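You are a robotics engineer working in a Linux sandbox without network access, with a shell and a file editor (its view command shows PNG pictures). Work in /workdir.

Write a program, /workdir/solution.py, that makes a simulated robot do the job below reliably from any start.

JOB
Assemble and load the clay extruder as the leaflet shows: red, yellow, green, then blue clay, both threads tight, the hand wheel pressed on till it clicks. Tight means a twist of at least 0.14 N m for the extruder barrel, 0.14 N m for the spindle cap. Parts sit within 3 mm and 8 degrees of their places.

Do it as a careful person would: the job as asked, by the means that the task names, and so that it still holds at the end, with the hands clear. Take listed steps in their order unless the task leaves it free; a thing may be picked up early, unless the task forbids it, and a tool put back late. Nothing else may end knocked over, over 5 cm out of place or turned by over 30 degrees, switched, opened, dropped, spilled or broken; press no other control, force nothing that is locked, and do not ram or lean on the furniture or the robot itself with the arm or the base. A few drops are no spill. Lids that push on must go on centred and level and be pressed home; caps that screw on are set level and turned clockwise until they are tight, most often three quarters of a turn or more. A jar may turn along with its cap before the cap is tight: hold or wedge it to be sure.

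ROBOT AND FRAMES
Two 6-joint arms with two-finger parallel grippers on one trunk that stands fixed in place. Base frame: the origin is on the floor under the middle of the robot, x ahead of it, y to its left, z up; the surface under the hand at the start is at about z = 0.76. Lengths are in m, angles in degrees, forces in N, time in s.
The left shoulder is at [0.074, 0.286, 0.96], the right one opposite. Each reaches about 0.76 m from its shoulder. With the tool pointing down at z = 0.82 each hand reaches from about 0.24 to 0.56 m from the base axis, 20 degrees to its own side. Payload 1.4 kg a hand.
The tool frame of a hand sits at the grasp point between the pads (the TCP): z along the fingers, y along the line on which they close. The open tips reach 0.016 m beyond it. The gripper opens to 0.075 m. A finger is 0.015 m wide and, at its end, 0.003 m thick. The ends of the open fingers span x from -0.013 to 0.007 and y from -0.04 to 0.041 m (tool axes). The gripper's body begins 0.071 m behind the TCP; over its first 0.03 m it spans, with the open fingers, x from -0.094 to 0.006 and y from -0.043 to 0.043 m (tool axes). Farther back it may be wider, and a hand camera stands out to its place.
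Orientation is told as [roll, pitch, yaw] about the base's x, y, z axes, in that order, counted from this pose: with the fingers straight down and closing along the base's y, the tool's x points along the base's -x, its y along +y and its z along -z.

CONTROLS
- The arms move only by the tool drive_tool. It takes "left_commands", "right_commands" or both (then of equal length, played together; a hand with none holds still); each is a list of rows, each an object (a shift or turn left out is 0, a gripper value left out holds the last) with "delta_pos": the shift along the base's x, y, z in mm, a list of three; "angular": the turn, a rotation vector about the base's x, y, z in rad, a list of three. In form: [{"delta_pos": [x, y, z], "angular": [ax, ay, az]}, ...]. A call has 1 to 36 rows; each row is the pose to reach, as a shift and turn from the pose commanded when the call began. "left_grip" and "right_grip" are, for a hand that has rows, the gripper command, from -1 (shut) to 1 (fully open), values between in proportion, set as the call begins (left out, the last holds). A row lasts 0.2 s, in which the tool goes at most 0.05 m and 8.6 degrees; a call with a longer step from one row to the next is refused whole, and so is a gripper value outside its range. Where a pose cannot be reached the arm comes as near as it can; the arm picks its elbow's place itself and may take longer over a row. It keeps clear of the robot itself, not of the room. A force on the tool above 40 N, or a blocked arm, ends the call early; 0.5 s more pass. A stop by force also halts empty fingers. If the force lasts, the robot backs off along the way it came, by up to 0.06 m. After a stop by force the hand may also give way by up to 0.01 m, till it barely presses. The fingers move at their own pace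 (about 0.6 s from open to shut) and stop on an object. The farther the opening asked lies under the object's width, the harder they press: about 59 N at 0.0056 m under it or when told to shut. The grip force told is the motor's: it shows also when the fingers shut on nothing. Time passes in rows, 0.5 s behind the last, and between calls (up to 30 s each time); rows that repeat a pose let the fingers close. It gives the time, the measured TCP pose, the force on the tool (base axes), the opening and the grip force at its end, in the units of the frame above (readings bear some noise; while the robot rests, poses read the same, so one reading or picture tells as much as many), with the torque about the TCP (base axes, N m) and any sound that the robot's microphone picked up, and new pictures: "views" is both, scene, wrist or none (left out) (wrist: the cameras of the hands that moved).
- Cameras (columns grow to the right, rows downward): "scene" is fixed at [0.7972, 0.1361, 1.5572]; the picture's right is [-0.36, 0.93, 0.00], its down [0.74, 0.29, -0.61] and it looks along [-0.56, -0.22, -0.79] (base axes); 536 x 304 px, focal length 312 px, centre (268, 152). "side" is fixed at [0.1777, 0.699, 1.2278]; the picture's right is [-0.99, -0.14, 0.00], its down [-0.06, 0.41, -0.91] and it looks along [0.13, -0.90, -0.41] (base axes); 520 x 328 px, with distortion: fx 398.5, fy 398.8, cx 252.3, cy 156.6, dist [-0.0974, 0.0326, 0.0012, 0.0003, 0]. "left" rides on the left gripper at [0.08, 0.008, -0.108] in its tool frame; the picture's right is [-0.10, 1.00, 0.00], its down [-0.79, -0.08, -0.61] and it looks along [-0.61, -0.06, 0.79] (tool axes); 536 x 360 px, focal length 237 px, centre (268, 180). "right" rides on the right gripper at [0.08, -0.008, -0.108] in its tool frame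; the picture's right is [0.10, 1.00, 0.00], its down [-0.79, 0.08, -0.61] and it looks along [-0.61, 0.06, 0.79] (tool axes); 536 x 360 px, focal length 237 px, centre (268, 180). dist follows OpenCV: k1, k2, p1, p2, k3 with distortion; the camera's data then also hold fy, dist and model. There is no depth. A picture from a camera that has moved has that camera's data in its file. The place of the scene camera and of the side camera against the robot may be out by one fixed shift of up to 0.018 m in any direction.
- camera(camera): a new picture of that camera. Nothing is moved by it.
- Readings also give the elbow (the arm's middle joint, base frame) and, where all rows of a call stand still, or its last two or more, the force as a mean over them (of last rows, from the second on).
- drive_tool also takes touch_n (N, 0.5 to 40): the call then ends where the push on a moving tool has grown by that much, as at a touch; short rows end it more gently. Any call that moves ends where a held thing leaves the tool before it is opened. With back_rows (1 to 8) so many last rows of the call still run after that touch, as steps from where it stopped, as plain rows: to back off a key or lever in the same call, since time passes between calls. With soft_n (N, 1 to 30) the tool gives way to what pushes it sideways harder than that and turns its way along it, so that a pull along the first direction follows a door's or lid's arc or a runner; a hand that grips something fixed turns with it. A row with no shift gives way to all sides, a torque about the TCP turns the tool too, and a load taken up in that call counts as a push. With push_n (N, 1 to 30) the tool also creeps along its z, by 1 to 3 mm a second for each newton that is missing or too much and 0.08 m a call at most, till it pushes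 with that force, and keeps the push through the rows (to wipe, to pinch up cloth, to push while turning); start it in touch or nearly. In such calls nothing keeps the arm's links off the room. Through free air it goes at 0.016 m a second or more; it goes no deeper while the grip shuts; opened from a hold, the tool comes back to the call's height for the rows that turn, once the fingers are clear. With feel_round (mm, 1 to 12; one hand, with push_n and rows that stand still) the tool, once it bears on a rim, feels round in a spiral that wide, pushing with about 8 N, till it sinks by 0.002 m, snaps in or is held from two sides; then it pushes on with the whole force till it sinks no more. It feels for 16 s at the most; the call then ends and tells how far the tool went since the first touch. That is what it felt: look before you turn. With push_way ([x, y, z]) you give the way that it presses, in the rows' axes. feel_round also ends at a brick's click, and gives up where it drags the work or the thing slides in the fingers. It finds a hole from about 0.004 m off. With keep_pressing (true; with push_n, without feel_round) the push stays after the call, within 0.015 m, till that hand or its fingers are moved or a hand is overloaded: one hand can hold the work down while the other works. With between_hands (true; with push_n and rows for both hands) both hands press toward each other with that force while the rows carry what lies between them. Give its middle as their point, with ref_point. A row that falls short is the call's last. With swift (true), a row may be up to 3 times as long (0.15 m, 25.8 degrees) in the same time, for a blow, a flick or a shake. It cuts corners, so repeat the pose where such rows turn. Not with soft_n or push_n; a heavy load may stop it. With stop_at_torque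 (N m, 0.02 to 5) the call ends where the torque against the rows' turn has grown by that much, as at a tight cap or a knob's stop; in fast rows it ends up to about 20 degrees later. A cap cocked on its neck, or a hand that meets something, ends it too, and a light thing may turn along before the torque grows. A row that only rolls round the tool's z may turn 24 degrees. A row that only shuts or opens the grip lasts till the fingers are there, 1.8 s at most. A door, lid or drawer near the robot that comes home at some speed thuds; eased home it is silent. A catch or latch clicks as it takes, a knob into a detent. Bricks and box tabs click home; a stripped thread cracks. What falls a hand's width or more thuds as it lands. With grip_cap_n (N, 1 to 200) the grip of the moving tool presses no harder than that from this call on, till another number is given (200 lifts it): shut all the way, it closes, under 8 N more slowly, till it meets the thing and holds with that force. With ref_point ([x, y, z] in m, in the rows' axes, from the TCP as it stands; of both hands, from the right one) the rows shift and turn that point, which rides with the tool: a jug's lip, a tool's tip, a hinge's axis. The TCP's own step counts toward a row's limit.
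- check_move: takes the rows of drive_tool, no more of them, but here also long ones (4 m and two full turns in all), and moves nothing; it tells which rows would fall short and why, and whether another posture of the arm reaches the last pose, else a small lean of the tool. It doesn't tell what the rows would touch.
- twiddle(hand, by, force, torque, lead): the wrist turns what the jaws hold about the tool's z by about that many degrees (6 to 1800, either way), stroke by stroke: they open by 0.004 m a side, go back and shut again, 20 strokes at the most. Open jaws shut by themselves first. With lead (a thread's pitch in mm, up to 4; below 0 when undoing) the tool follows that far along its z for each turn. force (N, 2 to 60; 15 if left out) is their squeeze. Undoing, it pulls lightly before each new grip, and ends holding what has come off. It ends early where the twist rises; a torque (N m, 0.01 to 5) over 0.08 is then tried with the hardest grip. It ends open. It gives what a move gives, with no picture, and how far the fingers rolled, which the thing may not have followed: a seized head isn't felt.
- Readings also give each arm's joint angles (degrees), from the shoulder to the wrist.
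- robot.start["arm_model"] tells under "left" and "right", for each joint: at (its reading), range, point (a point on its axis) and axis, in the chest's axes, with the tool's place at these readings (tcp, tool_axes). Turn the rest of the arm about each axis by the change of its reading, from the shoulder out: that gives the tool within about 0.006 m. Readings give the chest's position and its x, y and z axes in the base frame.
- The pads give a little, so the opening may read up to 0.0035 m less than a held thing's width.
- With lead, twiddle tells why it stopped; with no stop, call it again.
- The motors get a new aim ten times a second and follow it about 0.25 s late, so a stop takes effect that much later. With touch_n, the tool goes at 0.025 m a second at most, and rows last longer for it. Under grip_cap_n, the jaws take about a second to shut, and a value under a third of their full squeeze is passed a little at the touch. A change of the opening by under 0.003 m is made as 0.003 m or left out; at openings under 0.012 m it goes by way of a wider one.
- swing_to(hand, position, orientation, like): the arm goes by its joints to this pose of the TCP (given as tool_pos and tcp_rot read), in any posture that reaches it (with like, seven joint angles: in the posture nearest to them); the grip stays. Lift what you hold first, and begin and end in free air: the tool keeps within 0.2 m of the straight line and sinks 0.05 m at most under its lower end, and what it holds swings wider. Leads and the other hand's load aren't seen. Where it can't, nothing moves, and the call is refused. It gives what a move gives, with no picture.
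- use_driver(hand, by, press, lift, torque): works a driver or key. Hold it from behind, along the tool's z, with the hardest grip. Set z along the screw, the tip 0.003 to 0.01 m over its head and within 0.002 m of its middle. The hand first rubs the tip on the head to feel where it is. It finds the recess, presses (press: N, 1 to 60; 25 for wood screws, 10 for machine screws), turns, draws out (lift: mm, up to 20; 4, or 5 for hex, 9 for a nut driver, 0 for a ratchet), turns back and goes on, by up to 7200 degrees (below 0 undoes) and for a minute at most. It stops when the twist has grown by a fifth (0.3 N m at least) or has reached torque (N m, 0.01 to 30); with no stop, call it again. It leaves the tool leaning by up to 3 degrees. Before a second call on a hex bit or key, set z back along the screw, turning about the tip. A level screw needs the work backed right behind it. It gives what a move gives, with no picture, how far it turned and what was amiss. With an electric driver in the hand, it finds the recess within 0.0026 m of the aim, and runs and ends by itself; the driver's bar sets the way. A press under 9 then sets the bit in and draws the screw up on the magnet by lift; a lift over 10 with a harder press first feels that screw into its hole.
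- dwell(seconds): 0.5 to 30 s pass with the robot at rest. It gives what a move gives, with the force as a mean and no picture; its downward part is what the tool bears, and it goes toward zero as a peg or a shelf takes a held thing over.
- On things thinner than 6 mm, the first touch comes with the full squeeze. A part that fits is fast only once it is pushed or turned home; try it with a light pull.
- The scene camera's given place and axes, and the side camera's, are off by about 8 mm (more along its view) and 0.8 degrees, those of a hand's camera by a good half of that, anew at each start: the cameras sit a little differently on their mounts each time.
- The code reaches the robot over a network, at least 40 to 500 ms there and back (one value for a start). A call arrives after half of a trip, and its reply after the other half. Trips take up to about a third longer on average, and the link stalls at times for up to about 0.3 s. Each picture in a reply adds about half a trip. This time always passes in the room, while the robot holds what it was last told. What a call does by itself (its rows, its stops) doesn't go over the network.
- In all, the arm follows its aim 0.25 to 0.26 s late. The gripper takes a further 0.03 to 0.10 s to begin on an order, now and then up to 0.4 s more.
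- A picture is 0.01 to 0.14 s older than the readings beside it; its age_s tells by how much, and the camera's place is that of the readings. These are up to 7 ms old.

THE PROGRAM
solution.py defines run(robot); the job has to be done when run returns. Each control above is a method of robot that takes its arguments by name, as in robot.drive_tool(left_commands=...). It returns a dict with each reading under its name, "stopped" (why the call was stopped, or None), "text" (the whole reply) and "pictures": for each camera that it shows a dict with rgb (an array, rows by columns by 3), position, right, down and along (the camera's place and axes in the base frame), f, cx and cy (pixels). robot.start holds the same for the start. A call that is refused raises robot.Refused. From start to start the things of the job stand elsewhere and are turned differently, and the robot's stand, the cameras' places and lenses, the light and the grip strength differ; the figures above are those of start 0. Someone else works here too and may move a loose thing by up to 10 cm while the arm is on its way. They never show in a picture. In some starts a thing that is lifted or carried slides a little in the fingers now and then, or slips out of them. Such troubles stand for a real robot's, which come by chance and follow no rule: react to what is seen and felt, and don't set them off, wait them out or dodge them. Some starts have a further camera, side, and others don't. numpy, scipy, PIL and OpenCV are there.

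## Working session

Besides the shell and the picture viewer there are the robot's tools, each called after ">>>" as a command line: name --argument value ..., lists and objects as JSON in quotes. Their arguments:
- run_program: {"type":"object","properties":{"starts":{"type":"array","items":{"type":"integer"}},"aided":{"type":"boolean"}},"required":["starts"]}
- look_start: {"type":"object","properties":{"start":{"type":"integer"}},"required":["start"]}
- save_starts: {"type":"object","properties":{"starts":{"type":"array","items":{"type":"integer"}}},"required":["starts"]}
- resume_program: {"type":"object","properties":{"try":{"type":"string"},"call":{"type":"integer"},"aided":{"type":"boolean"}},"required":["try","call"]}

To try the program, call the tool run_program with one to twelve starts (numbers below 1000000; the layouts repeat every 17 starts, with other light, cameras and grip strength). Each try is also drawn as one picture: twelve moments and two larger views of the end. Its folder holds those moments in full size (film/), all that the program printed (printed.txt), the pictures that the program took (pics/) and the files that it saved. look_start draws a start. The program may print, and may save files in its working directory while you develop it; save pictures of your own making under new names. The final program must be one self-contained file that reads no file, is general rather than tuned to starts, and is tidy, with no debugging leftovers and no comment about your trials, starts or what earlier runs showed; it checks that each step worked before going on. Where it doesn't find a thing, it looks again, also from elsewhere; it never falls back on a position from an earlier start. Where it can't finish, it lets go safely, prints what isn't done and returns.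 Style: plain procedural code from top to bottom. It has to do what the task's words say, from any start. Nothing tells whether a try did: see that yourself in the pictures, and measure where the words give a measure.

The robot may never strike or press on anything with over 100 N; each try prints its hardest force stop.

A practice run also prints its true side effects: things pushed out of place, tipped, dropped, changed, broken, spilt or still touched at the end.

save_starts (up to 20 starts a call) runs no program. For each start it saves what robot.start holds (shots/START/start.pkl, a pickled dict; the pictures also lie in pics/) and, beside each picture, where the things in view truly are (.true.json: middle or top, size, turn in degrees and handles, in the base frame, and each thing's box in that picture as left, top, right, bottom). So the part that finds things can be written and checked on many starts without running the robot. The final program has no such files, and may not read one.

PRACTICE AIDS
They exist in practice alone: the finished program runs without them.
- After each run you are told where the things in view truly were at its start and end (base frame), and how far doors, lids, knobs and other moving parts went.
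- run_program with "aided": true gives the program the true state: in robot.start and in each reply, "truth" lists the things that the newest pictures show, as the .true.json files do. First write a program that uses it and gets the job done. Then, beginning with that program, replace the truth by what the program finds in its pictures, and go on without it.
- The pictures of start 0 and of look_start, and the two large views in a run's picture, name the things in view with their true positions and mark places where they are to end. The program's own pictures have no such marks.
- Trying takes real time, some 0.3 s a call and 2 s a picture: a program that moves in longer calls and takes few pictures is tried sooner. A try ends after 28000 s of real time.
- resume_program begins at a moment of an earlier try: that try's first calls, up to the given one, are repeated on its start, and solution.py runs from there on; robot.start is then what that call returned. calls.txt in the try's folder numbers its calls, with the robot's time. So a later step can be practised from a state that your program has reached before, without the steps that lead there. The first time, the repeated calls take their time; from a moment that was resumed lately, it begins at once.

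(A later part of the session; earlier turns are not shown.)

```bash
cd /workdir; ls; wc -l src/*.py exp/*.py; cat src/a_base.py src/b_shapes.py
```

```text
__pycache__
ba.py
build.py
dev.py
exp
kin0.py
lib0.py
looks.py
mont.py
old
pics
raw.py
runs
sfm.py
shots
solution.py
src
start0
t1.py
t10.py
t11.py
t12.py
t13.py
t13b.py
t14.py
t15.py
t16.py
t17.py
t18.py
t19.py
t2.py
t20.py
t21.py
t22.py
t23.py
t24.py
t25.py
t26.py
t27.py
t28.py
t29.py
t3.py
t30.py
t31.py
t32.py
t4.py
t5.py
t6.py
t7.py
t8.py
t9.py
t_truth.py
v
vis0.py
z.py
  216 src/a_base.py
  228 src/b_shapes.py
  233 src/c_move.py
  196 src/d_see.py
   83 src/e_look.py
  295 src/f_hold.py
   78 src/g_fit.py
   75 exp/common.py
   36 exp/e1.py
   29 exp/e10.py
   24 exp/e11.py
   14 exp/e12.py
   10 exp/e13.py
   29 exp/e14.py
   28 exp/e15.py
   24 exp/e16.py
   20 exp/e17.py
   26 exp/e2.py
   10 exp/e3.py
   15 exp/e4.py
   14 exp/e5.py
   19 exp/e6.py
   21 exp/e7.py
   19 exp/e8.py
   21 exp/e9.py
 1763 total
"""Assemble and load the clay extruder with two soft arms and their hand cameras."""
from types import SimpleNamespace as Bag

import cv2
import numpy as np
from scipy.linalg import block_diag
from scipy.spatial import ConvexHull
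from scipy.spatial.transform import Rotation

# ---------------------------------------------------------------- geometry

EX, EY, EZ = np.eye(3)
DEG = np.pi / 180
MM = 0.001


class Trouble(Exception):
    """A step did not work out."""


def norm(v):
    return np.linalg.norm(v, axis=-1)


def unit(v):
    return v / (np.linalg.norm(v, axis=-1, keepdims=True) + 1e-12)


def level(v):
    return v * np.array([1, 1, 0])


def heading(angle):
    return np.array([np.cos(angle), np.sin(angle), 0])


def bearing(v):
    return np.arctan2(v[..., 1], v[..., 0])


def wrapped(angle):
    return (angle + np.pi) % (2 * np.pi) - np.pi


def angle_between(a, b):
    return np.arccos(np.clip((unit(a) * unit(b)).sum(-1), -1, 1))


def turn(vector):
    return Rotation.from_rotvec(vector).as_matrix()


def turn_vector(matrix):
    return Rotation.from_matrix(matrix).as_rotvec()


def least_turn(a, b):
    """The smallest rotation vector that takes direction a to direction b."""
    across = np.cross(a, b)
    return (unit(across) if norm(across) > 1e-9 else EX) * angle_between(a, b)


def pose(position=(0, 0, 0), rotation=np.eye(3)):
    matrix = np.tile(np.eye(4), np.broadcast_shapes(np.shape(position)[:-1], rotation.shape[:-2]) + (1, 1))
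    matrix[..., :3, :3], matrix[..., :3, 3] = rotation, position
    return matrix


def along_axis(position, axis):
    return pose(position, turn(least_turn(EZ, axis)))


def inverse(matrix):
    return pose(-matrix[:3, :3].T @ matrix[:3, 3], matrix[:3, :3].T)


def apply(matrix, points):
    return np.asarray(points) @ matrix[:3, :3].T + matrix[:3, 3]


def shifted(matrix, shift):
    return pose(matrix[..., :3, 3] + shift, matrix[..., :3, :3])


def twisted(matrix, twist):
    """The pose shifted by twist[:3] and turned about its own origin by twist[3:]."""
    return pose(matrix[:3, 3] + twist[..., :3], turn(twist[..., 3:]) @ matrix[:3, :3])


def twist_between(a, b):
    return np.r_[b[:3, 3] - a[:3, 3], turn_vector(b[:3, :3] @ a[:3, :3].T)]


def swung(matrix, pivot, vector):
    """The pose turned about a point."""
    rotation = turn(vector)
    return pose(pivot - rotation @ pivot, rotation) @ matrix


def carried_twist(axes, lever):
    """How a twist, told in these axes, shifts and turns the point at the end of the lever."""
    return np.block([[axes, np.cross(axes.T, lever).T], [np.zeros((3, 3)), axes]])


def hull(points):
    """A convex solid as the planes round it."""
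    return np.unique(ConvexHull(points).equations.round(6), axis=0)


def box(x, y, z):
    return hull([(a * MM, b * MM, c * MM) for a in x for b in y for c in z])


def drum(radius, bottom, top):
    return hull([(heading(a) * radius + EZ * z) * MM for a in np.arange(16) * np.pi / 8 for z in (bottom, top)])


def distance_to(solids, points):
    return np.min([(points @ planes[:, :3].T + planes[:, 3]).max(-1) for planes in solids], 0)


def behind(solids, eye, points, margin):
    """Which points the solids, grown by the margin, hide from the eye."""
    hidden = np.zeros(len(points), bool)
    for planes in solids:
        slope = (points - eye) @ planes[:, :3].T + 1e-12
        crossing = (margin - planes[:, 3] - planes[:, :3] @ eye) / slope
        hidden |= np.where(slope < 0, crossing, 0).max(1) < np.where(slope > 0, crossing, 1).clip(max=1).min(1)
    return hidden


# ---------------------------------------------------------------- arms

HANDS = ("left", "right")
SIDE = {"left": 1, "right": -1}
DOWN = np.diag([-1.0, 1.0, -1.0])
LINKS = np.array([[0, 0, 0], [0.02, 0, 0], [0, 0, 0.264], [0.245, 0, 0.06], [0, 0, -0.074], [0, 0, 0]])
TOOL = pose((-0.044, 0, -0.1663), DOWN)
LINK_POSES = [pose(link) for link in LINKS] + [TOOL]
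JOINT_AXES = (2, 1, 1, 1, 0, 2)
Q_LOW = np.array([-110, -80, -54, -173, -86, -116]) * DEG
Q_HIGH = np.array([110, 110, 83, -3, 86, 116]) * DEG
Q_SPARE = np.array([3, 3, 10, 5, 3, 3]) * DEG


def tool_rotation(yaw, lean):
    """Fingers that close level and lean from straight down toward the heading yaw."""
    return turn(np.multiply.outer(yaw, EZ)) @ turn(np.multiply.outer(lean, -EY)) @ DOWN


def read_pose(reading, hand):
    rotation = Rotation.from_euler("xyz", reading[hand + "_tcp_rot"], degrees=True).as_matrix()
    return pose(reading[hand + "_tool_pos"], rotation @ DOWN)


def camera_pose(picture):
    u, _, v = np.linalg.svd(np.array([picture["right"], picture["down"], picture["along"]]).T)
    return pose(picture["position"], u @ v)


def frames(arm, q, true=True):
    """Poses of the six joints and the tool, truly or as read, for one set of joint angles or many."""
    q = np.asarray(q) + (arm.flaws[-6:] if true else 0)
    chain, matrix = [], pose(arm.base)
    for j, link in enumerate(arm.links if true else LINK_POSES):
        matrix = matrix @ link
        if j < 6:
            a, b = (JOINT_AXES[j] + 1) % 3, (JOINT_AXES[j] + 2) % 3
            joint = np.tile(np.eye(4), q.shape[:-1] + (1, 1))
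            joint[..., a, a] = joint[..., b, b] = np.cos(q[..., j])
            joint[..., b, a] = np.sin(q[..., j])
            joint[..., a, b] = -joint[..., b, a]
            matrix = matrix @ joint
        chain.append(matrix)
    return chain


def tool_pose(arm, q=None):
    return frames(arm, arm.q if q is None else q)[6]


def jacobian(arm, point, q=None):
    """Shift of a point on the hand, and the hand's turn, for each joint's turn."""
    return np.array([np.r_[np.cross(frame[:3, axis], point - frame[:3, 3]), frame[:3, axis]]
                     for frame, axis in zip(frames(arm, arm.q if q is None else q), JOINT_AXES)]).T


def ideal_joints(arm, target):
    """Joint angles of the flawless arm for tool poses; beyond its reach the elbow is straight."""
    wrist = target @ inverse(TOOL)
    m, w = wrist[..., :3, :3], wrist[..., :3, 3] - arm.base
    swing = bearing(w)
    c, s = np.cos(swing)[..., None], np.sin(swing)[..., None]
    ahead, aside = c * m[..., 0, :] + s * m[..., 1, :], c * m[..., 1, :] - s * m[..., 0, :]
    pitch = np.arctan2(ahead[..., 2], m[..., 2, 2])
    x = norm(w[..., :2]) - LINKS[1, 0] - LINKS[4, 2] * np.sin(pitch)
    z = w[..., 2] - LINKS[4, 2] * np.cos(pitch)
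    upper, fore = LINKS[2, 2], norm(LINKS[3])
    bend = np.arccos(np.clip((x * x + z * z - upper ** 2 - fore ** 2) / (2 * upper * fore), -1, 1))
    shoulder = np.arctan2(x, z) - np.arctan2(fore * np.sin(bend), upper + fore * np.cos(bend))
    elbow = bend - np.arctan2(LINKS[3, 0], LINKS[3, 2])
    return np.stack([swing, shoulder, elbow, pitch - shoulder - elbow,
                     -np.arcsin(np.clip(aside[..., 2], -1, 1)), np.arctan2(aside[..., 0], aside[..., 1])], -1)


def slack(q):
    """How far the joints are from their nearest limit."""
    return np.minimum(q - Q_LOW, Q_HIGH - q).min(-1)


def joints_for(arm, target):
    """Joint readings that bring the true tool to each target, and their slack (below 0: out of reach)."""
    q = ideal_joints(arm, target)
    for _ in range(5):
        q = ideal_joints(arm, target @ np.linalg.inv(tool_pose(arm, q)) @ frames(arm, q, False)[6])
    return q, np.where(norm((tool_pose(arm, q) - target)[..., :3, 3]) < MM, slack(q), -1)
# ---------------------------------------------------------------- shapes

BOARD_TOP, TABLE_TOP = 0.769, 0.760
BOARD_HALF, MAT_HALF = (0.150, 0.300), (0.1456, 0.296)
STAND_ON_BOARD = np.array([0.05, 0, 0])
BRIDGE_TOP, BOSS_TOP = 0.046, 0.060


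def turned_shape(outlines, drums):
    """A round part, in mm about its middle: outlines of (radius, height, 1 for a mark) and opaque drums."""
    outlines = [np.array([(point + (0,))[:3] for point in outline]) * [MM, MM, 1] for outline in outlines]
    corners = np.vstack(outlines)
    heights = np.linspace(corners[:, 1].min(), corners[:, 1].max(), 2 + int(np.ptp(corners[:, 1]) / 0.012))
    heights = (heights[1:] + heights[:-1]) / 2
    radii = [max([r for r, bottom, top in drums if bottom - 5 < z / MM < top + 5], default=14) for z in heights]
    return Bag(outlines=outlines, solids=[drum(*d) for d in drums], half=corners[:, 1].max(), radius=corners[:, 0].max(),
               balls=np.c_[heights[:, None] * EZ, np.array(radii) * MM])


def plug_shape(radius, half, bevel, marks=()):
    outline = [(0, -half), (radius - bevel, -half), (radius, bevel - half), (radius, half - bevel),
               (radius - bevel, half), (0, half)]
    return turned_shape([outline] + list(marks), [(radius, bevel - half, half - bevel), (radius - bevel, -half, half)])


PELLET = plug_shape(9.3, 8.9, 1.2)
DIE = plug_shape(10.6, 5.5, 1.0, [[(4, 5.5), (3.5, 5.5, 1), (3, 5.5)], [(3, -5.5), (3.5, -5.5, 1), (4, -5.5)]])
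PISTON = plug_shape(9.6, 7, 1.2, [[(9.8, -2), (9.8, -1.4, 1), (9.8, 1.4, 1), (9.8, 2)]])
BARREL = turned_shape([[(19, -54), (21.4, -54, 1), (22, -53.4), (22, -39.9, 1), (19, -39.9)],
                       [(13, 33.8), (14.1, 33.8, 1), (14.1, 41, 1), (13, 41)],
                       [(14, -30), (14, 33)], [(13.8, 47), (13.8, 53.5), (11, 53.5)]], [(22, -54, -39.9), (14.1, 33.8, 41)])
CAP = turned_shape([[(14.4, -30), (14.4, -35.8, 1), (18.8, -35.8), (19.8, -34.8, 1), (19.7, -19.3), (18.6, -18.1), (4.5, -18.2),
                     (4.5, 23.8), (3.8, 23.8), (3.8, 35), (3, 35.8), (0, 35.8)]], [(19.8, -34.7, -19.3), (18.8, -35.8, -18.2), (4.4, -18, 36)])
WHEEL = turned_shape([[(0, -13), (12, -13), (12.5, -12.5), (12.5, 0), (20, 0), (21.5, 1.8), (21.5, 10.5), (19.8, 12.2), (0, 12.2)]],
                     [(12.5, -13, 0), (21.5, 1.8, 10.5), (19.8, 0, 12.2)])
STAND = Bag(solids=[box((-50, 50), (-60, 60), (0, 11.5)), box((-24.5, 24.5), (-45.6, 45.6), (0, 46)), drum(15, 46, 60)])
MAT = Bag(solids=[])

FINGER_EDGES = np.array([[(6.2, 2.8, 13.9), (6.2, 7.4, -12.1)], [(6.5, 8.3, -15.1), (6.4, 22.0, -47.5)],
                         [(-5.2, -0.3, 14.5), (-44.5, 1.8, -29.2)], [(5.6, 1.0, 15.0), (5.7, 2.0, 15.1)]]) * MM
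FINGER_PIECES = np.array([[(x, y, z) for xs, ys, z in cuts for x in xs for y in ys] for cuts in (
    [((6, -4.5), (0, 2.5), 15.3), ((6.3, -30), (0.5, 7.6), -13)],
    [((6.3, -30), (0.5, 7.6), -13), ((6.5, -80), (3.5, 30), -66)])]) * MM
FINGER = [hull(piece) for piece in FINGER_PIECES]
PALM = [box((-94, 7), (-46, 46), (-110, -62)), box((-80, -8), (-36, 36), (-200, -110)),
        box((66, 98), (-24, 24), (-132, -116))]
FINGER_BALLS = np.array([[2.5, 1.5, 13, 3], [-2, 1.5, 12.5, 3.5], [1, 2, 4, 5], [-9, 2, 3, 5], [-1, 3, -10, 7],
                         [-19, 3, -11, 7], [-4, 6, -28, 10], [-31, 5, -29, 10], [-8, 13, -50, 14], [-48, 12, -52, 15],
                         [-8, 14, -68, 15], [-72, 12, -70, 16]]) * MM
PALM_BALLS = np.array([[x, y, -90, 24] for x in (-16, -44, -72) for y in (-24, 24)]
                      + [[x, y, -77, 10] for x in (0, -88) for y in (-37, 0, 37)]
                      + [[-44, 0, -125, 38], [-44, 0, -170, 46], [83, 0, -112, 20], [52, 0, -125, 10],
                         [22, 0, -130, 12]]) * MM


def line_edge(a, b, count):
    """Rows of (point, direction) along a straight edge."""
    a, b = np.array(a, float), np.array(b, float)
    return np.c_[np.linspace(a, b, count + 2)[1:-1], np.tile(unit(b - a), (count, 1))]


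def square_edge(x, y, z, count):
    corners = [(-x, -y, z), (-x, y, z), (x, y, z), (x, -y, z), (-x, -y, z)]
    return np.vstack([line_edge(a, b, count) for a, b in zip(corners, corners[1:])])


def ring_edge(radius, z):
    angles = np.linspace(0, 2 * np.pi, 8 + int(radius * 2600), endpoint=False)
    c, s = np.cos(angles), np.sin(angles)
    return np.c_[radius * c, radius * s, z + 0 * c, -s, c, 0 * c]


def facing(eye, edges):
    """Which edges of a level outline round the z axis lie on the eye's side."""
    outward = np.cross(edges[:, 3:], EZ)
    return (outward * edges[:, :3]).sum(1) * (outward * (eye - edges[:, :3])).sum(1) > 0


def stand_edges(eye):
    foot, plate = square_edge(0.0492, 0.0592, 0.0006, 24), square_edge(0.0493, 0.0594, 0.0109, 24)
    rim = ring_edge(0.0147, 0.0595)
    return np.vstack([foot[facing(eye, foot)], plate[~facing(eye, plate)], square_edge(0.0241, 0.045, 0.0457, 20),
                      rim[~facing(eye, rim)], ring_edge(0.0113, 0.0595)])


def turned_edges(outline, eye):
    """The silhouette of an outline turned about the z axis, and the marks on it that face the eye."""
    points, edges = outline[:, :2], [np.zeros((0, 6))]
    normals = np.diff(points, axis=0)[:, ::-1] * [1, -1]
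    for (radius, z), mark, before, after in zip(points[1:], outline[1:, 2], normals, normals[1:]):
        ring = ring_edge(radius, z)
        sight = np.c_[ring[:, :2] @ eye[:2] / radius - radius, eye[2] - ring[:, 2]]
        if mark:
            edges.append(ring[(sight @ before > 0) | (sight @ after > 0)])
        elif before[0] * after[1] > before[1] * after[0]:
            edges.append(ring[(sight @ before > 0) != (sight @ after > 0)])
    for (radius, bottom), (other, top) in zip(points, points[1:]):
        if abs(radius - other) < 1e-4 and top - bottom > 3.5 * MM and norm(eye[:2]) > radius:
            for side in (-1, 1):
                foot = radius * heading(bearing(eye) + side * np.arccos(radius / norm(eye[:2])))
                edges.append(line_edge(foot + EZ * bottom, foot + EZ * top, int(((top - bottom) / MM) ** 0.75)))
    return np.vstack(edges)


def finger_edges(opening):
    edges = np.vstack([line_edge(a + EY * opening / 2, b + EY * opening / 2, count)
                       for (a, b), count in zip(FINGER_EDGES, (14, 16, 18, 3))])
    return np.vstack([edges, edges * [1, -1, 1, 1, -1, 1]])


def hand_solids(opening):
    finger = [planes - np.outer(planes[:, 1] * opening / 2, [0, 0, 0, 1]) for planes in FINGER]
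    return finger + [planes * [1, -1, 1, 1] for planes in finger] + PALM


def placed(matrix, edges):
    return np.c_[apply(matrix, edges[:, :3]), edges[:, 3:] @ matrix[:3, :3].T]


# ---------------------------------------------------------------- what is known, and how well

JOINT_PLAY = np.array([0.2, 0.2, 0.2, 0.25, 0.2, 0.2]) * DEG


def new_slots(job, spreads):
    """Room in the one covariance that ties together the arms' flaws and the places of all things."""
    job.cov = block_diag(job.cov, np.diag(np.square(spreads)))
    return slice(len(job.cov) - len(spreads), len(job.cov))


def new_thing(job, name, shape, matrix, parent=None, spreads=np.zeros(6)):
    thing = Bag(name=name, shape=shape, pose=matrix, parent=parent, slots=new_slots(job, spreads), state="lost")
    job.things.append(thing)
    return thing


def new_arm(job, start, hand):
    """An arm's flaws are a small twist in each joint and in the tool, and each joint's passing play."""
    points = np.array(start["arm_model"][hand]["point"]) + start["chest position"]
    spreads = np.tile([1.5 * MM] * 3 + [0.5 * DEG] * 3, (8, 1))
    spreads[0] = [10 * MM] * 3 + [1.2 * DEG] * 3
    spreads[range(6), 3 + np.array(JOINT_AXES)] = np.array([1.5, 1.5, 2, 3, 3, 3]) * DEG
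    spreads[7] = JOINT_PLAY
    arm = Bag(name=hand, shape=None, base=np.r_[points[0, :2], points[1, 2]], flaws=np.zeros(48), links=LINK_POSES,
              slots=new_slots(job, spreads.ravel()), held=None, opening=start[hand + "_gripper_width"],
              mount=inverse(read_pose(start, hand)) @ camera_pose(start["pictures"][hand]),
              drag=FRICTION.copy(), sag=np.zeros(6), kick=1.25 * FRICTION)
    arm.camera = new_thing(job, hand + " camera", None, arm.mount, arm, [4 * MM] * 3 + [0.4 * DEG] * 3)
    arm.q = arm.aim = ideal_joints(arm, read_pose(start, hand))
    return arm


def is_arm(thing):
    return thing.name in HANDS


def world_pose(thing):
    if thing is None:
        return np.eye(4)
    return tool_pose(thing) if is_arm(thing) else world_pose(thing.parent) @ thing.pose


def place_of(thing):
    return world_pose(thing)[:3, 3]


def axis_of(thing):
    return world_pose(thing)[:3, 2]


def sensitivity(job, thing, point):
    """How a point on the thing shifts and turns with each of the unknowns."""
    rows = np.zeros((6, len(job.cov)))
    if thing is not None and is_arm(thing):
        chain = frames(thing, thing.q)
        before = [a[:3, :3] @ link[:3, :3] for a, link in zip([np.eye(4)] + chain, thing.links)]
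        rows[:, thing.slots] = np.hstack([carried_twist(axes, point - frame[:3, 3]) for axes, frame in zip(before, chain)]
                                         + [jacobian(thing, point)])
    elif thing is not None:
        rows = sensitivity(job, thing.parent, point)
        rows[:, thing.slots] = carried_twist(world_pose(thing.parent)[:3, :3], point - place_of(thing))
    return rows


def correct(job, change):
    for thing in job.things:
        thing.pose = twisted(thing.pose, change[thing.slots])
    for arm in job.arms:
        arm.flaws = arm.flaws + change[arm.slots]
        arm.links = [link @ twisted(np.eye(4), twist) for link, twist in zip(LINK_POSES, arm.flaws.reshape(8, 6))]


def doubt(job, thing, shift, tilt=0.0, axes=np.eye(3), pivot=None):
    """Allow that the thing has shifted, and turned about the pivot, by about so much along these axes of the room."""
    back = world_pose(thing.parent)[:3, :3].T
    lever = np.zeros(3) if pivot is None else back @ (place_of(thing) - pivot)
    root = carried_twist(back @ axes, lever) * np.r_[np.broadcast_to(shift, 3), np.broadcast_to(tilt, 3)]
    job.cov[thing.slots, thing.slots] += root @ root.T


def put(job, thing, state, parent, matrix, shift, tilt, axes=np.eye(3)):
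    """Start afresh from this pose of the thing in the room."""
    thing.state, thing.parent, thing.pose = state, parent, inverse(world_pose(parent)) @ matrix
    job.cov[thing.slots] = job.cov[:, thing.slots] = 0
    doubt(job, thing, shift, tilt, axes)


def note_joints(job, arm, q, least=0.0):
    """Take over new joint readings; the farther the arm has moved, the less is known of its play."""
    keep = np.exp(-(norm(q - arm.q) + least) / (15 * DEG))
    play = slice(arm.slots.stop - 6, arm.slots.stop)
    arm.q, arm.flaws = q, np.r_[arm.flaws[:-6], keep * arm.flaws[-6:]]
    job.cov[play] *= keep
    job.cov[:, play] *= keep
    job.cov[play, play] += np.diag(JOINT_PLAY ** 2) * (1 - keep ** 2)


def other_arm(job, arm):
    return job.arms[1 if arm is job.arms[0] else 0]


def among(thing, others):
    return any(thing is other for other in others)


def present(job, skip=()):
    """The things with a body whose places are known."""
    return [thing for thing in job.things if thing.state != "lost" and thing.shape.solids and not among(thing, skip)]
```

```bash
cd /workdir; cat src/c_move.py
```

```text
# ---------------------------------------------------------------- keeping clear

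SHELF = [box((-150, 168), (-480, 480), (820, 895))]
BOARD = [box((-150, 150), (-300, 300), (-20, 0))]
BODY_BALLS = len(PALM_BALLS) + 5


def hand_balls(opening, held=None):
    """Balls (x, y, z, radius) in the tool frame that cover the palm, the fingers and what they hold."""
    finger = FINGER_BALLS + [0, opening / 2, 0, 0]
    balls = [PALM_BALLS, finger, finger * [1, -1, 1, 1]]
    if held is not None:
        balls.append(np.c_[apply(held.pose, held.shape.balls[:, :3]), held.shape.balls[:, 3]])
    return np.vstack(balls)


def arm_balls(arm, q, balls=None):
    """Centres and radii of the balls round the forearm and the hand, for many sets of joint angles."""
    balls = hand_balls(arm.opening, arm.held) if balls is None else balls
    chain = frames(arm, np.atleast_2d(q))
    hand = balls[:, :3] @ chain[6][:, :3, :3].transpose(0, 2, 1) + chain[6][:, None, :3, 3]
    elbow, wrist = chain[2][:, None, :3, 3], chain[3][:, None, :3, 3]
    forearm = elbow + (wrist - elbow) * np.linspace(0, 1, 5)[:, None]
    return np.concatenate([forearm, hand], 1), np.r_[np.full(5, 0.05), balls[:, 3]]


def height_over_floor(job, points):
    return np.minimum(distance_to(BOARD, apply(inverse(job.board.pose), points)), points[..., 2] - TABLE_TOP)


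def distance_to_thing(thing, points):
    local = apply(inverse(world_pose(thing)), points)
    gaps = norm(local) - 0.09
    close = gaps < 0.08
    gaps[close] = distance_to(thing.shape.solids, local[close])
    return gaps


def clearance(job, arm, q, balls=None, near=(), skip=(), floor=0.0):
    """The arm's least gap to all else. Its fingers and load may touch what is near, and nothing minds what is skipped."""
    centres, radii = arm_balls(arm, q, balls)
    on_board = apply(inverse(job.board.pose), centres)
    leaflet = (0.165 - on_board[..., 0]) * 0.85 + on_board[..., 2] * 0.53 + np.maximum(abs(on_board[..., 1]) - 0.33, 0)
    gaps = np.minimum(distance_to(SHELF, centres), leaflet)
    for thing in [job.board] + present(job, (arm.held, *skip)):
        gap = height_over_floor(job, centres) - floor if thing is job.board else distance_to_thing(thing, centres)
        if among(thing, near):
            gap[:, BODY_BALLS:] = 1
        gaps = np.minimum(gaps, gap)
    other = other_arm(job, arm)
    if not among(other, skip):
        theirs, sizes = arm_balls(other, other.q)
        squares = (centres ** 2).sum(-1)[..., None] + (theirs[0] ** 2).sum(-1) - 2 * centres @ theirs[0].T
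        gaps = np.minimum(gaps, (np.sqrt(np.maximum(squares, 0)) - sizes).min(-1) - 0.01)
    return (gaps - radii).min(1)


def joint_line(a, b, step=2 * DEG):
    return np.linspace(a, b, 2 + int(abs(b - a).max() / step))


def tool_line(arm, target):
    """Joint readings along a straight move of the true tool from where it is."""
    twist = twist_between(tool_pose(arm), target)
    shares = np.linspace(0, 1, 2 + int(max(norm(twist[:3]) / 0.008, norm(twist[3:]) / (4 * DEG))))
    path, room = joints_for(arm, twisted(tool_pose(arm), shares[:, None] * twist))
    if room[-1] < -DEG or room.min() < -4 * DEG:
        raise Trouble("out of the %s arm's reach" % arm.name)
    return path


def find_way(job, arm, goal):
    """Stops of a clear way through joint space: straight if it can be, else over one or two others."""
    room = 0.025

    def gaps(q):
        return clearance(job, arm, q, floor=0.025)

    def clear(a, b):
        path = joint_line(a, b, 3 * DEG)
        places = tool_pose(arm, path)[:, :3, 3]
        need = np.min([gap + 0.25 * norm(places - end) for gap, end in ends], 0).clip(max=room)
        return np.all(gaps(path) >= need)

    def cost(*stops):
        return sum(norm((b - a) * [3, 3, 2, 1.2, 1, 0.7]) for a, b in zip(stops, stops[1:]))

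    ends = [(gaps(q)[0] - 2 * MM, tool_pose(arm, q)[:3, 3]) for q in (arm.q, goal)]
    if clear(arm.q, goal):
        return [goal]
    mix, spread = job.random.random((600, 1)), job.random.uniform(3, 35, (600, 1)) * DEG
    stops = arm.q + (goal - arm.q) * mix + job.random.normal(size=(600, 6)) * spread
    stops = stops[slack(stops) > 5 * DEG]
    firsts, lasts = [], []
    for stop in sorted(stops[gaps(stops) > room], key=lambda q: cost(arm.q, q, goal)):
        out, home = clear(arm.q, stop), clear(stop, goal)
        if out and home:
            return [stop, goal]
        firsts += [stop] * int(out)
        lasts += [stop] * int(home)
    for a, b in sorted(((a, b) for a in firsts[:20] for b in lasts[:20]), key=lambda s: cost(arm.q, *s, goal)):
        if clear(a, b):
            return [a, b, goal]
    return None


# ---------------------------------------------------------------- moving

FRICTION = np.array([0.4, 1.8, 1.2, 1.35, 1.05, 1.05]) * DEG
STIFFNESS = np.array([80, 80, 80, 10, 10, 10])
JOINT_PACE = np.array([0.3, 0.3, 0.35, 0.24, 0.24, 0.24])
OPEN = 0.075


def take_reading(job, reading):
    job.reading = reading
    for arm in job.arms:
        note_joints(job, arm, ideal_joints(arm, read_pose(reading, arm.name)))
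        arm.opening = reading[arm.name + "_gripper_width"]
    return reading


def drive(job, arm, aims, opening=None, **options):
    """Send the motors through these joint aims, a row each, or more rows where a step is too long."""
    joints = [arm.aim]
    for aim in np.clip(aims, Q_LOW - Q_SPARE, Q_HIGH + Q_SPARE):
        for count in range(1, 40):
            steps = np.linspace(joints[-1], aim, count + 1)
            tools = frames(arm, steps, False)[6]
            turns = turn_vector(tools[1:, :3, :3] @ tools[:-1, :3, :3].transpose(0, 2, 1))
            if norm(np.diff(tools[:, :3, 3], axis=0)).max() < 0.048 and norm(turns).max() < 8.3 * DEG:
                break
        joints += list(steps[1:])
    if opening is not None:
        options[arm.name + "_grip"] = float(np.clip(2 * opening / OPEN - 1, -1, 1))
    tools = frames(arm, np.array(joints), False)[6]
    for first in range(0, len(tools) - 1, 36):
        twists = [twist_between(tools[first], tool) for tool in tools[first + 1:first + 37]]
        rows = [{"delta_pos": (twist[:3] / MM).tolist(), "angular": twist[3:].tolist()} for twist in twists]
        reading = take_reading(job, job.robot.drive_tool(**{arm.name + "_commands": rows}, **options))
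        arm.aim = arm.q + arm.sag if reading["stopped"] else joints[first + len(rows)]
        if reading["stopped"]:
            break
    return reading


def paced(arm, path, speed):
    """The path cut into rows of about speed (m a row) that start and end gently."""
    tools = tool_pose(arm, path)
    turns = turn_vector(tools[1:, :3, :3] @ tools[:-1, :3, :3].transpose(0, 2, 1))
    steps = np.maximum(norm(np.diff(tools[:, :3, 3], axis=0)), 0.3 * norm(turns))
    marks = np.r_[0, np.cumsum(np.maximum(steps, (abs(np.diff(path, axis=0)) * JOINT_PACE).max(1)) + 1e-9)]
    shares = np.ones(int(np.ceil(marks[-1] / speed + 0.7)))
    shares[[0, -1]] = 0.6, 0.35
    wanted = np.r_[0, np.cumsum(shares)] / shares.sum() * marks[-1]
    return np.array([np.interp(wanted, marks, column) for column in path.T]).T


def last_directions(rows):
    """For each row, the way in which each joint has last been turning."""
    ways = [np.zeros(6)]
    for step in np.diff(rows, axis=0):
        ways.append(np.where(abs(step) > 0.03 * DEG, np.sign(step), ways[-1]))
    return np.array(ways[1:])


def follow(job, arm, path, speed, free=True, **options):
    """Follow a path, leading each joint by its friction, and rest at its end. Free moves teach friction and sag."""
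    rows = paced(arm, np.vstack([arm.q, path[1:]]), speed)
    ways = last_directions(rows)
    aims = rows[1:] + arm.sag + ways * arm.drag
    reading = drive(job, arm, [*aims, aims[-1], aims[-1], rows[-1] + arm.sag], **options)
    if free and not reading["stopped"]:
        miss = np.clip(rows[-1] - arm.q, -1.5 * DEG, 1.5 * DEG) * (abs(rows[-1] - rows[0]) > DEG)
        arm.sag = arm.sag + 0.5 * miss
        arm.drag = np.clip(arm.drag + 0.2 * ways[-1] * miss, 0.5 * FRICTION, 1.8 * FRICTION)
    return reading


def bearing_down(arm, q, point, force):
    """How far the aims must lie past these joint angles to press down at this point of the hand."""
    torques = -force * jacobian(arm, apply(tool_pose(arm, q), point), q)[2]
    return torques / STIFFNESS


def rest_joints(arm):
    return np.array([5 * SIDE[arm.name], -4, 14, -20, 0, 0]) * DEG


def travel(job, arm, goal, **options):
    """Go to these joint angles round whatever is in the way; the other arm makes room if it has to."""
    other = other_arm(job, arm)
    crowded = clearance(job, arm, goal)[0] < min(0.02, clearance(job, arm, goal, skip=[other])[0] - MM)
    stops = None if crowded else find_way(job, arm, goal)
    if stops is None and abs(other.q - rest_joints(other)).max() > 8 * DEG:
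        go_by(job, other, find_way(job, other, rest_joints(other)))
        stops = find_way(job, arm, goal)
    go_by(job, arm, stops, **options)


def go_by(job, arm, stops, **options):
    if stops is None:
        raise Trouble("no clear way for the %s arm" % arm.name)
    path = np.vstack([joint_line(a, b) for a, b in zip([arm.q] + stops, stops)])
    reading = follow(job, arm, path, 0.04 if arm.held is None else 0.035, **options)
    if reading["stopped"] or norm(place_of(arm) - tool_pose(arm, stops[-1])[:3, 3]) > 0.035:
        raise Trouble("the %s arm did not get where it was sent (%s)" % (arm.name, reading["stopped"]))


def slide(job, arm, target, speed=0.012, **options):
    """Move the true tool straight to the target."""
    return follow(job, arm, tool_line(arm, target), speed, **options)


def set_grip(job, arm, opening, force=200, rows=1):
    """Open or shut the fingers while the joints rest."""
    return drive(job, arm, [arm.q + arm.sag] * rows, opening, grip_cap_n=force)


def nudge(job, arm, point, shift, way=EZ):
    """Shift a point on the hand a little, across the given way, by a short pulse of the lightest joints that serve."""
    across = (np.eye(3) - np.outer(way, EZ) / way[2])[:2]
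    motion = jacobian(arm, point)[:3]
    outward = unit(level(point - arm.base))[:2] @ across @ motion
    joints = [0, 3 if abs(outward[3]) > 0.1 else 2, 4]
    rows = np.vstack([across @ motion[:, joints], 0.08 * motion[2:, joints], np.diag([0.2, 0.015, 0.015])])
    steps = np.zeros(6)
    steps[joints] = np.linalg.lstsq(rows, np.r_[across @ shift, np.zeros(4)], rcond=None)[0]
    steps = np.clip(steps, -1.2 * DEG, 1.2 * DEG) * (abs(steps) > 0.06 * DEG)
    before, centre = arm.q, arm.q + arm.sag
    drive(job, arm, [centre + np.sign(steps) * arm.kick + 2.2 * steps, centre + steps])
    short = np.sign(steps) * (steps - (arm.q - before))
    arm.kick = np.clip(arm.kick + np.clip(1.2 * short, -0.5 * DEG, 0.5 * DEG), 0.5 * FRICTION, 3 * FRICTION)
```

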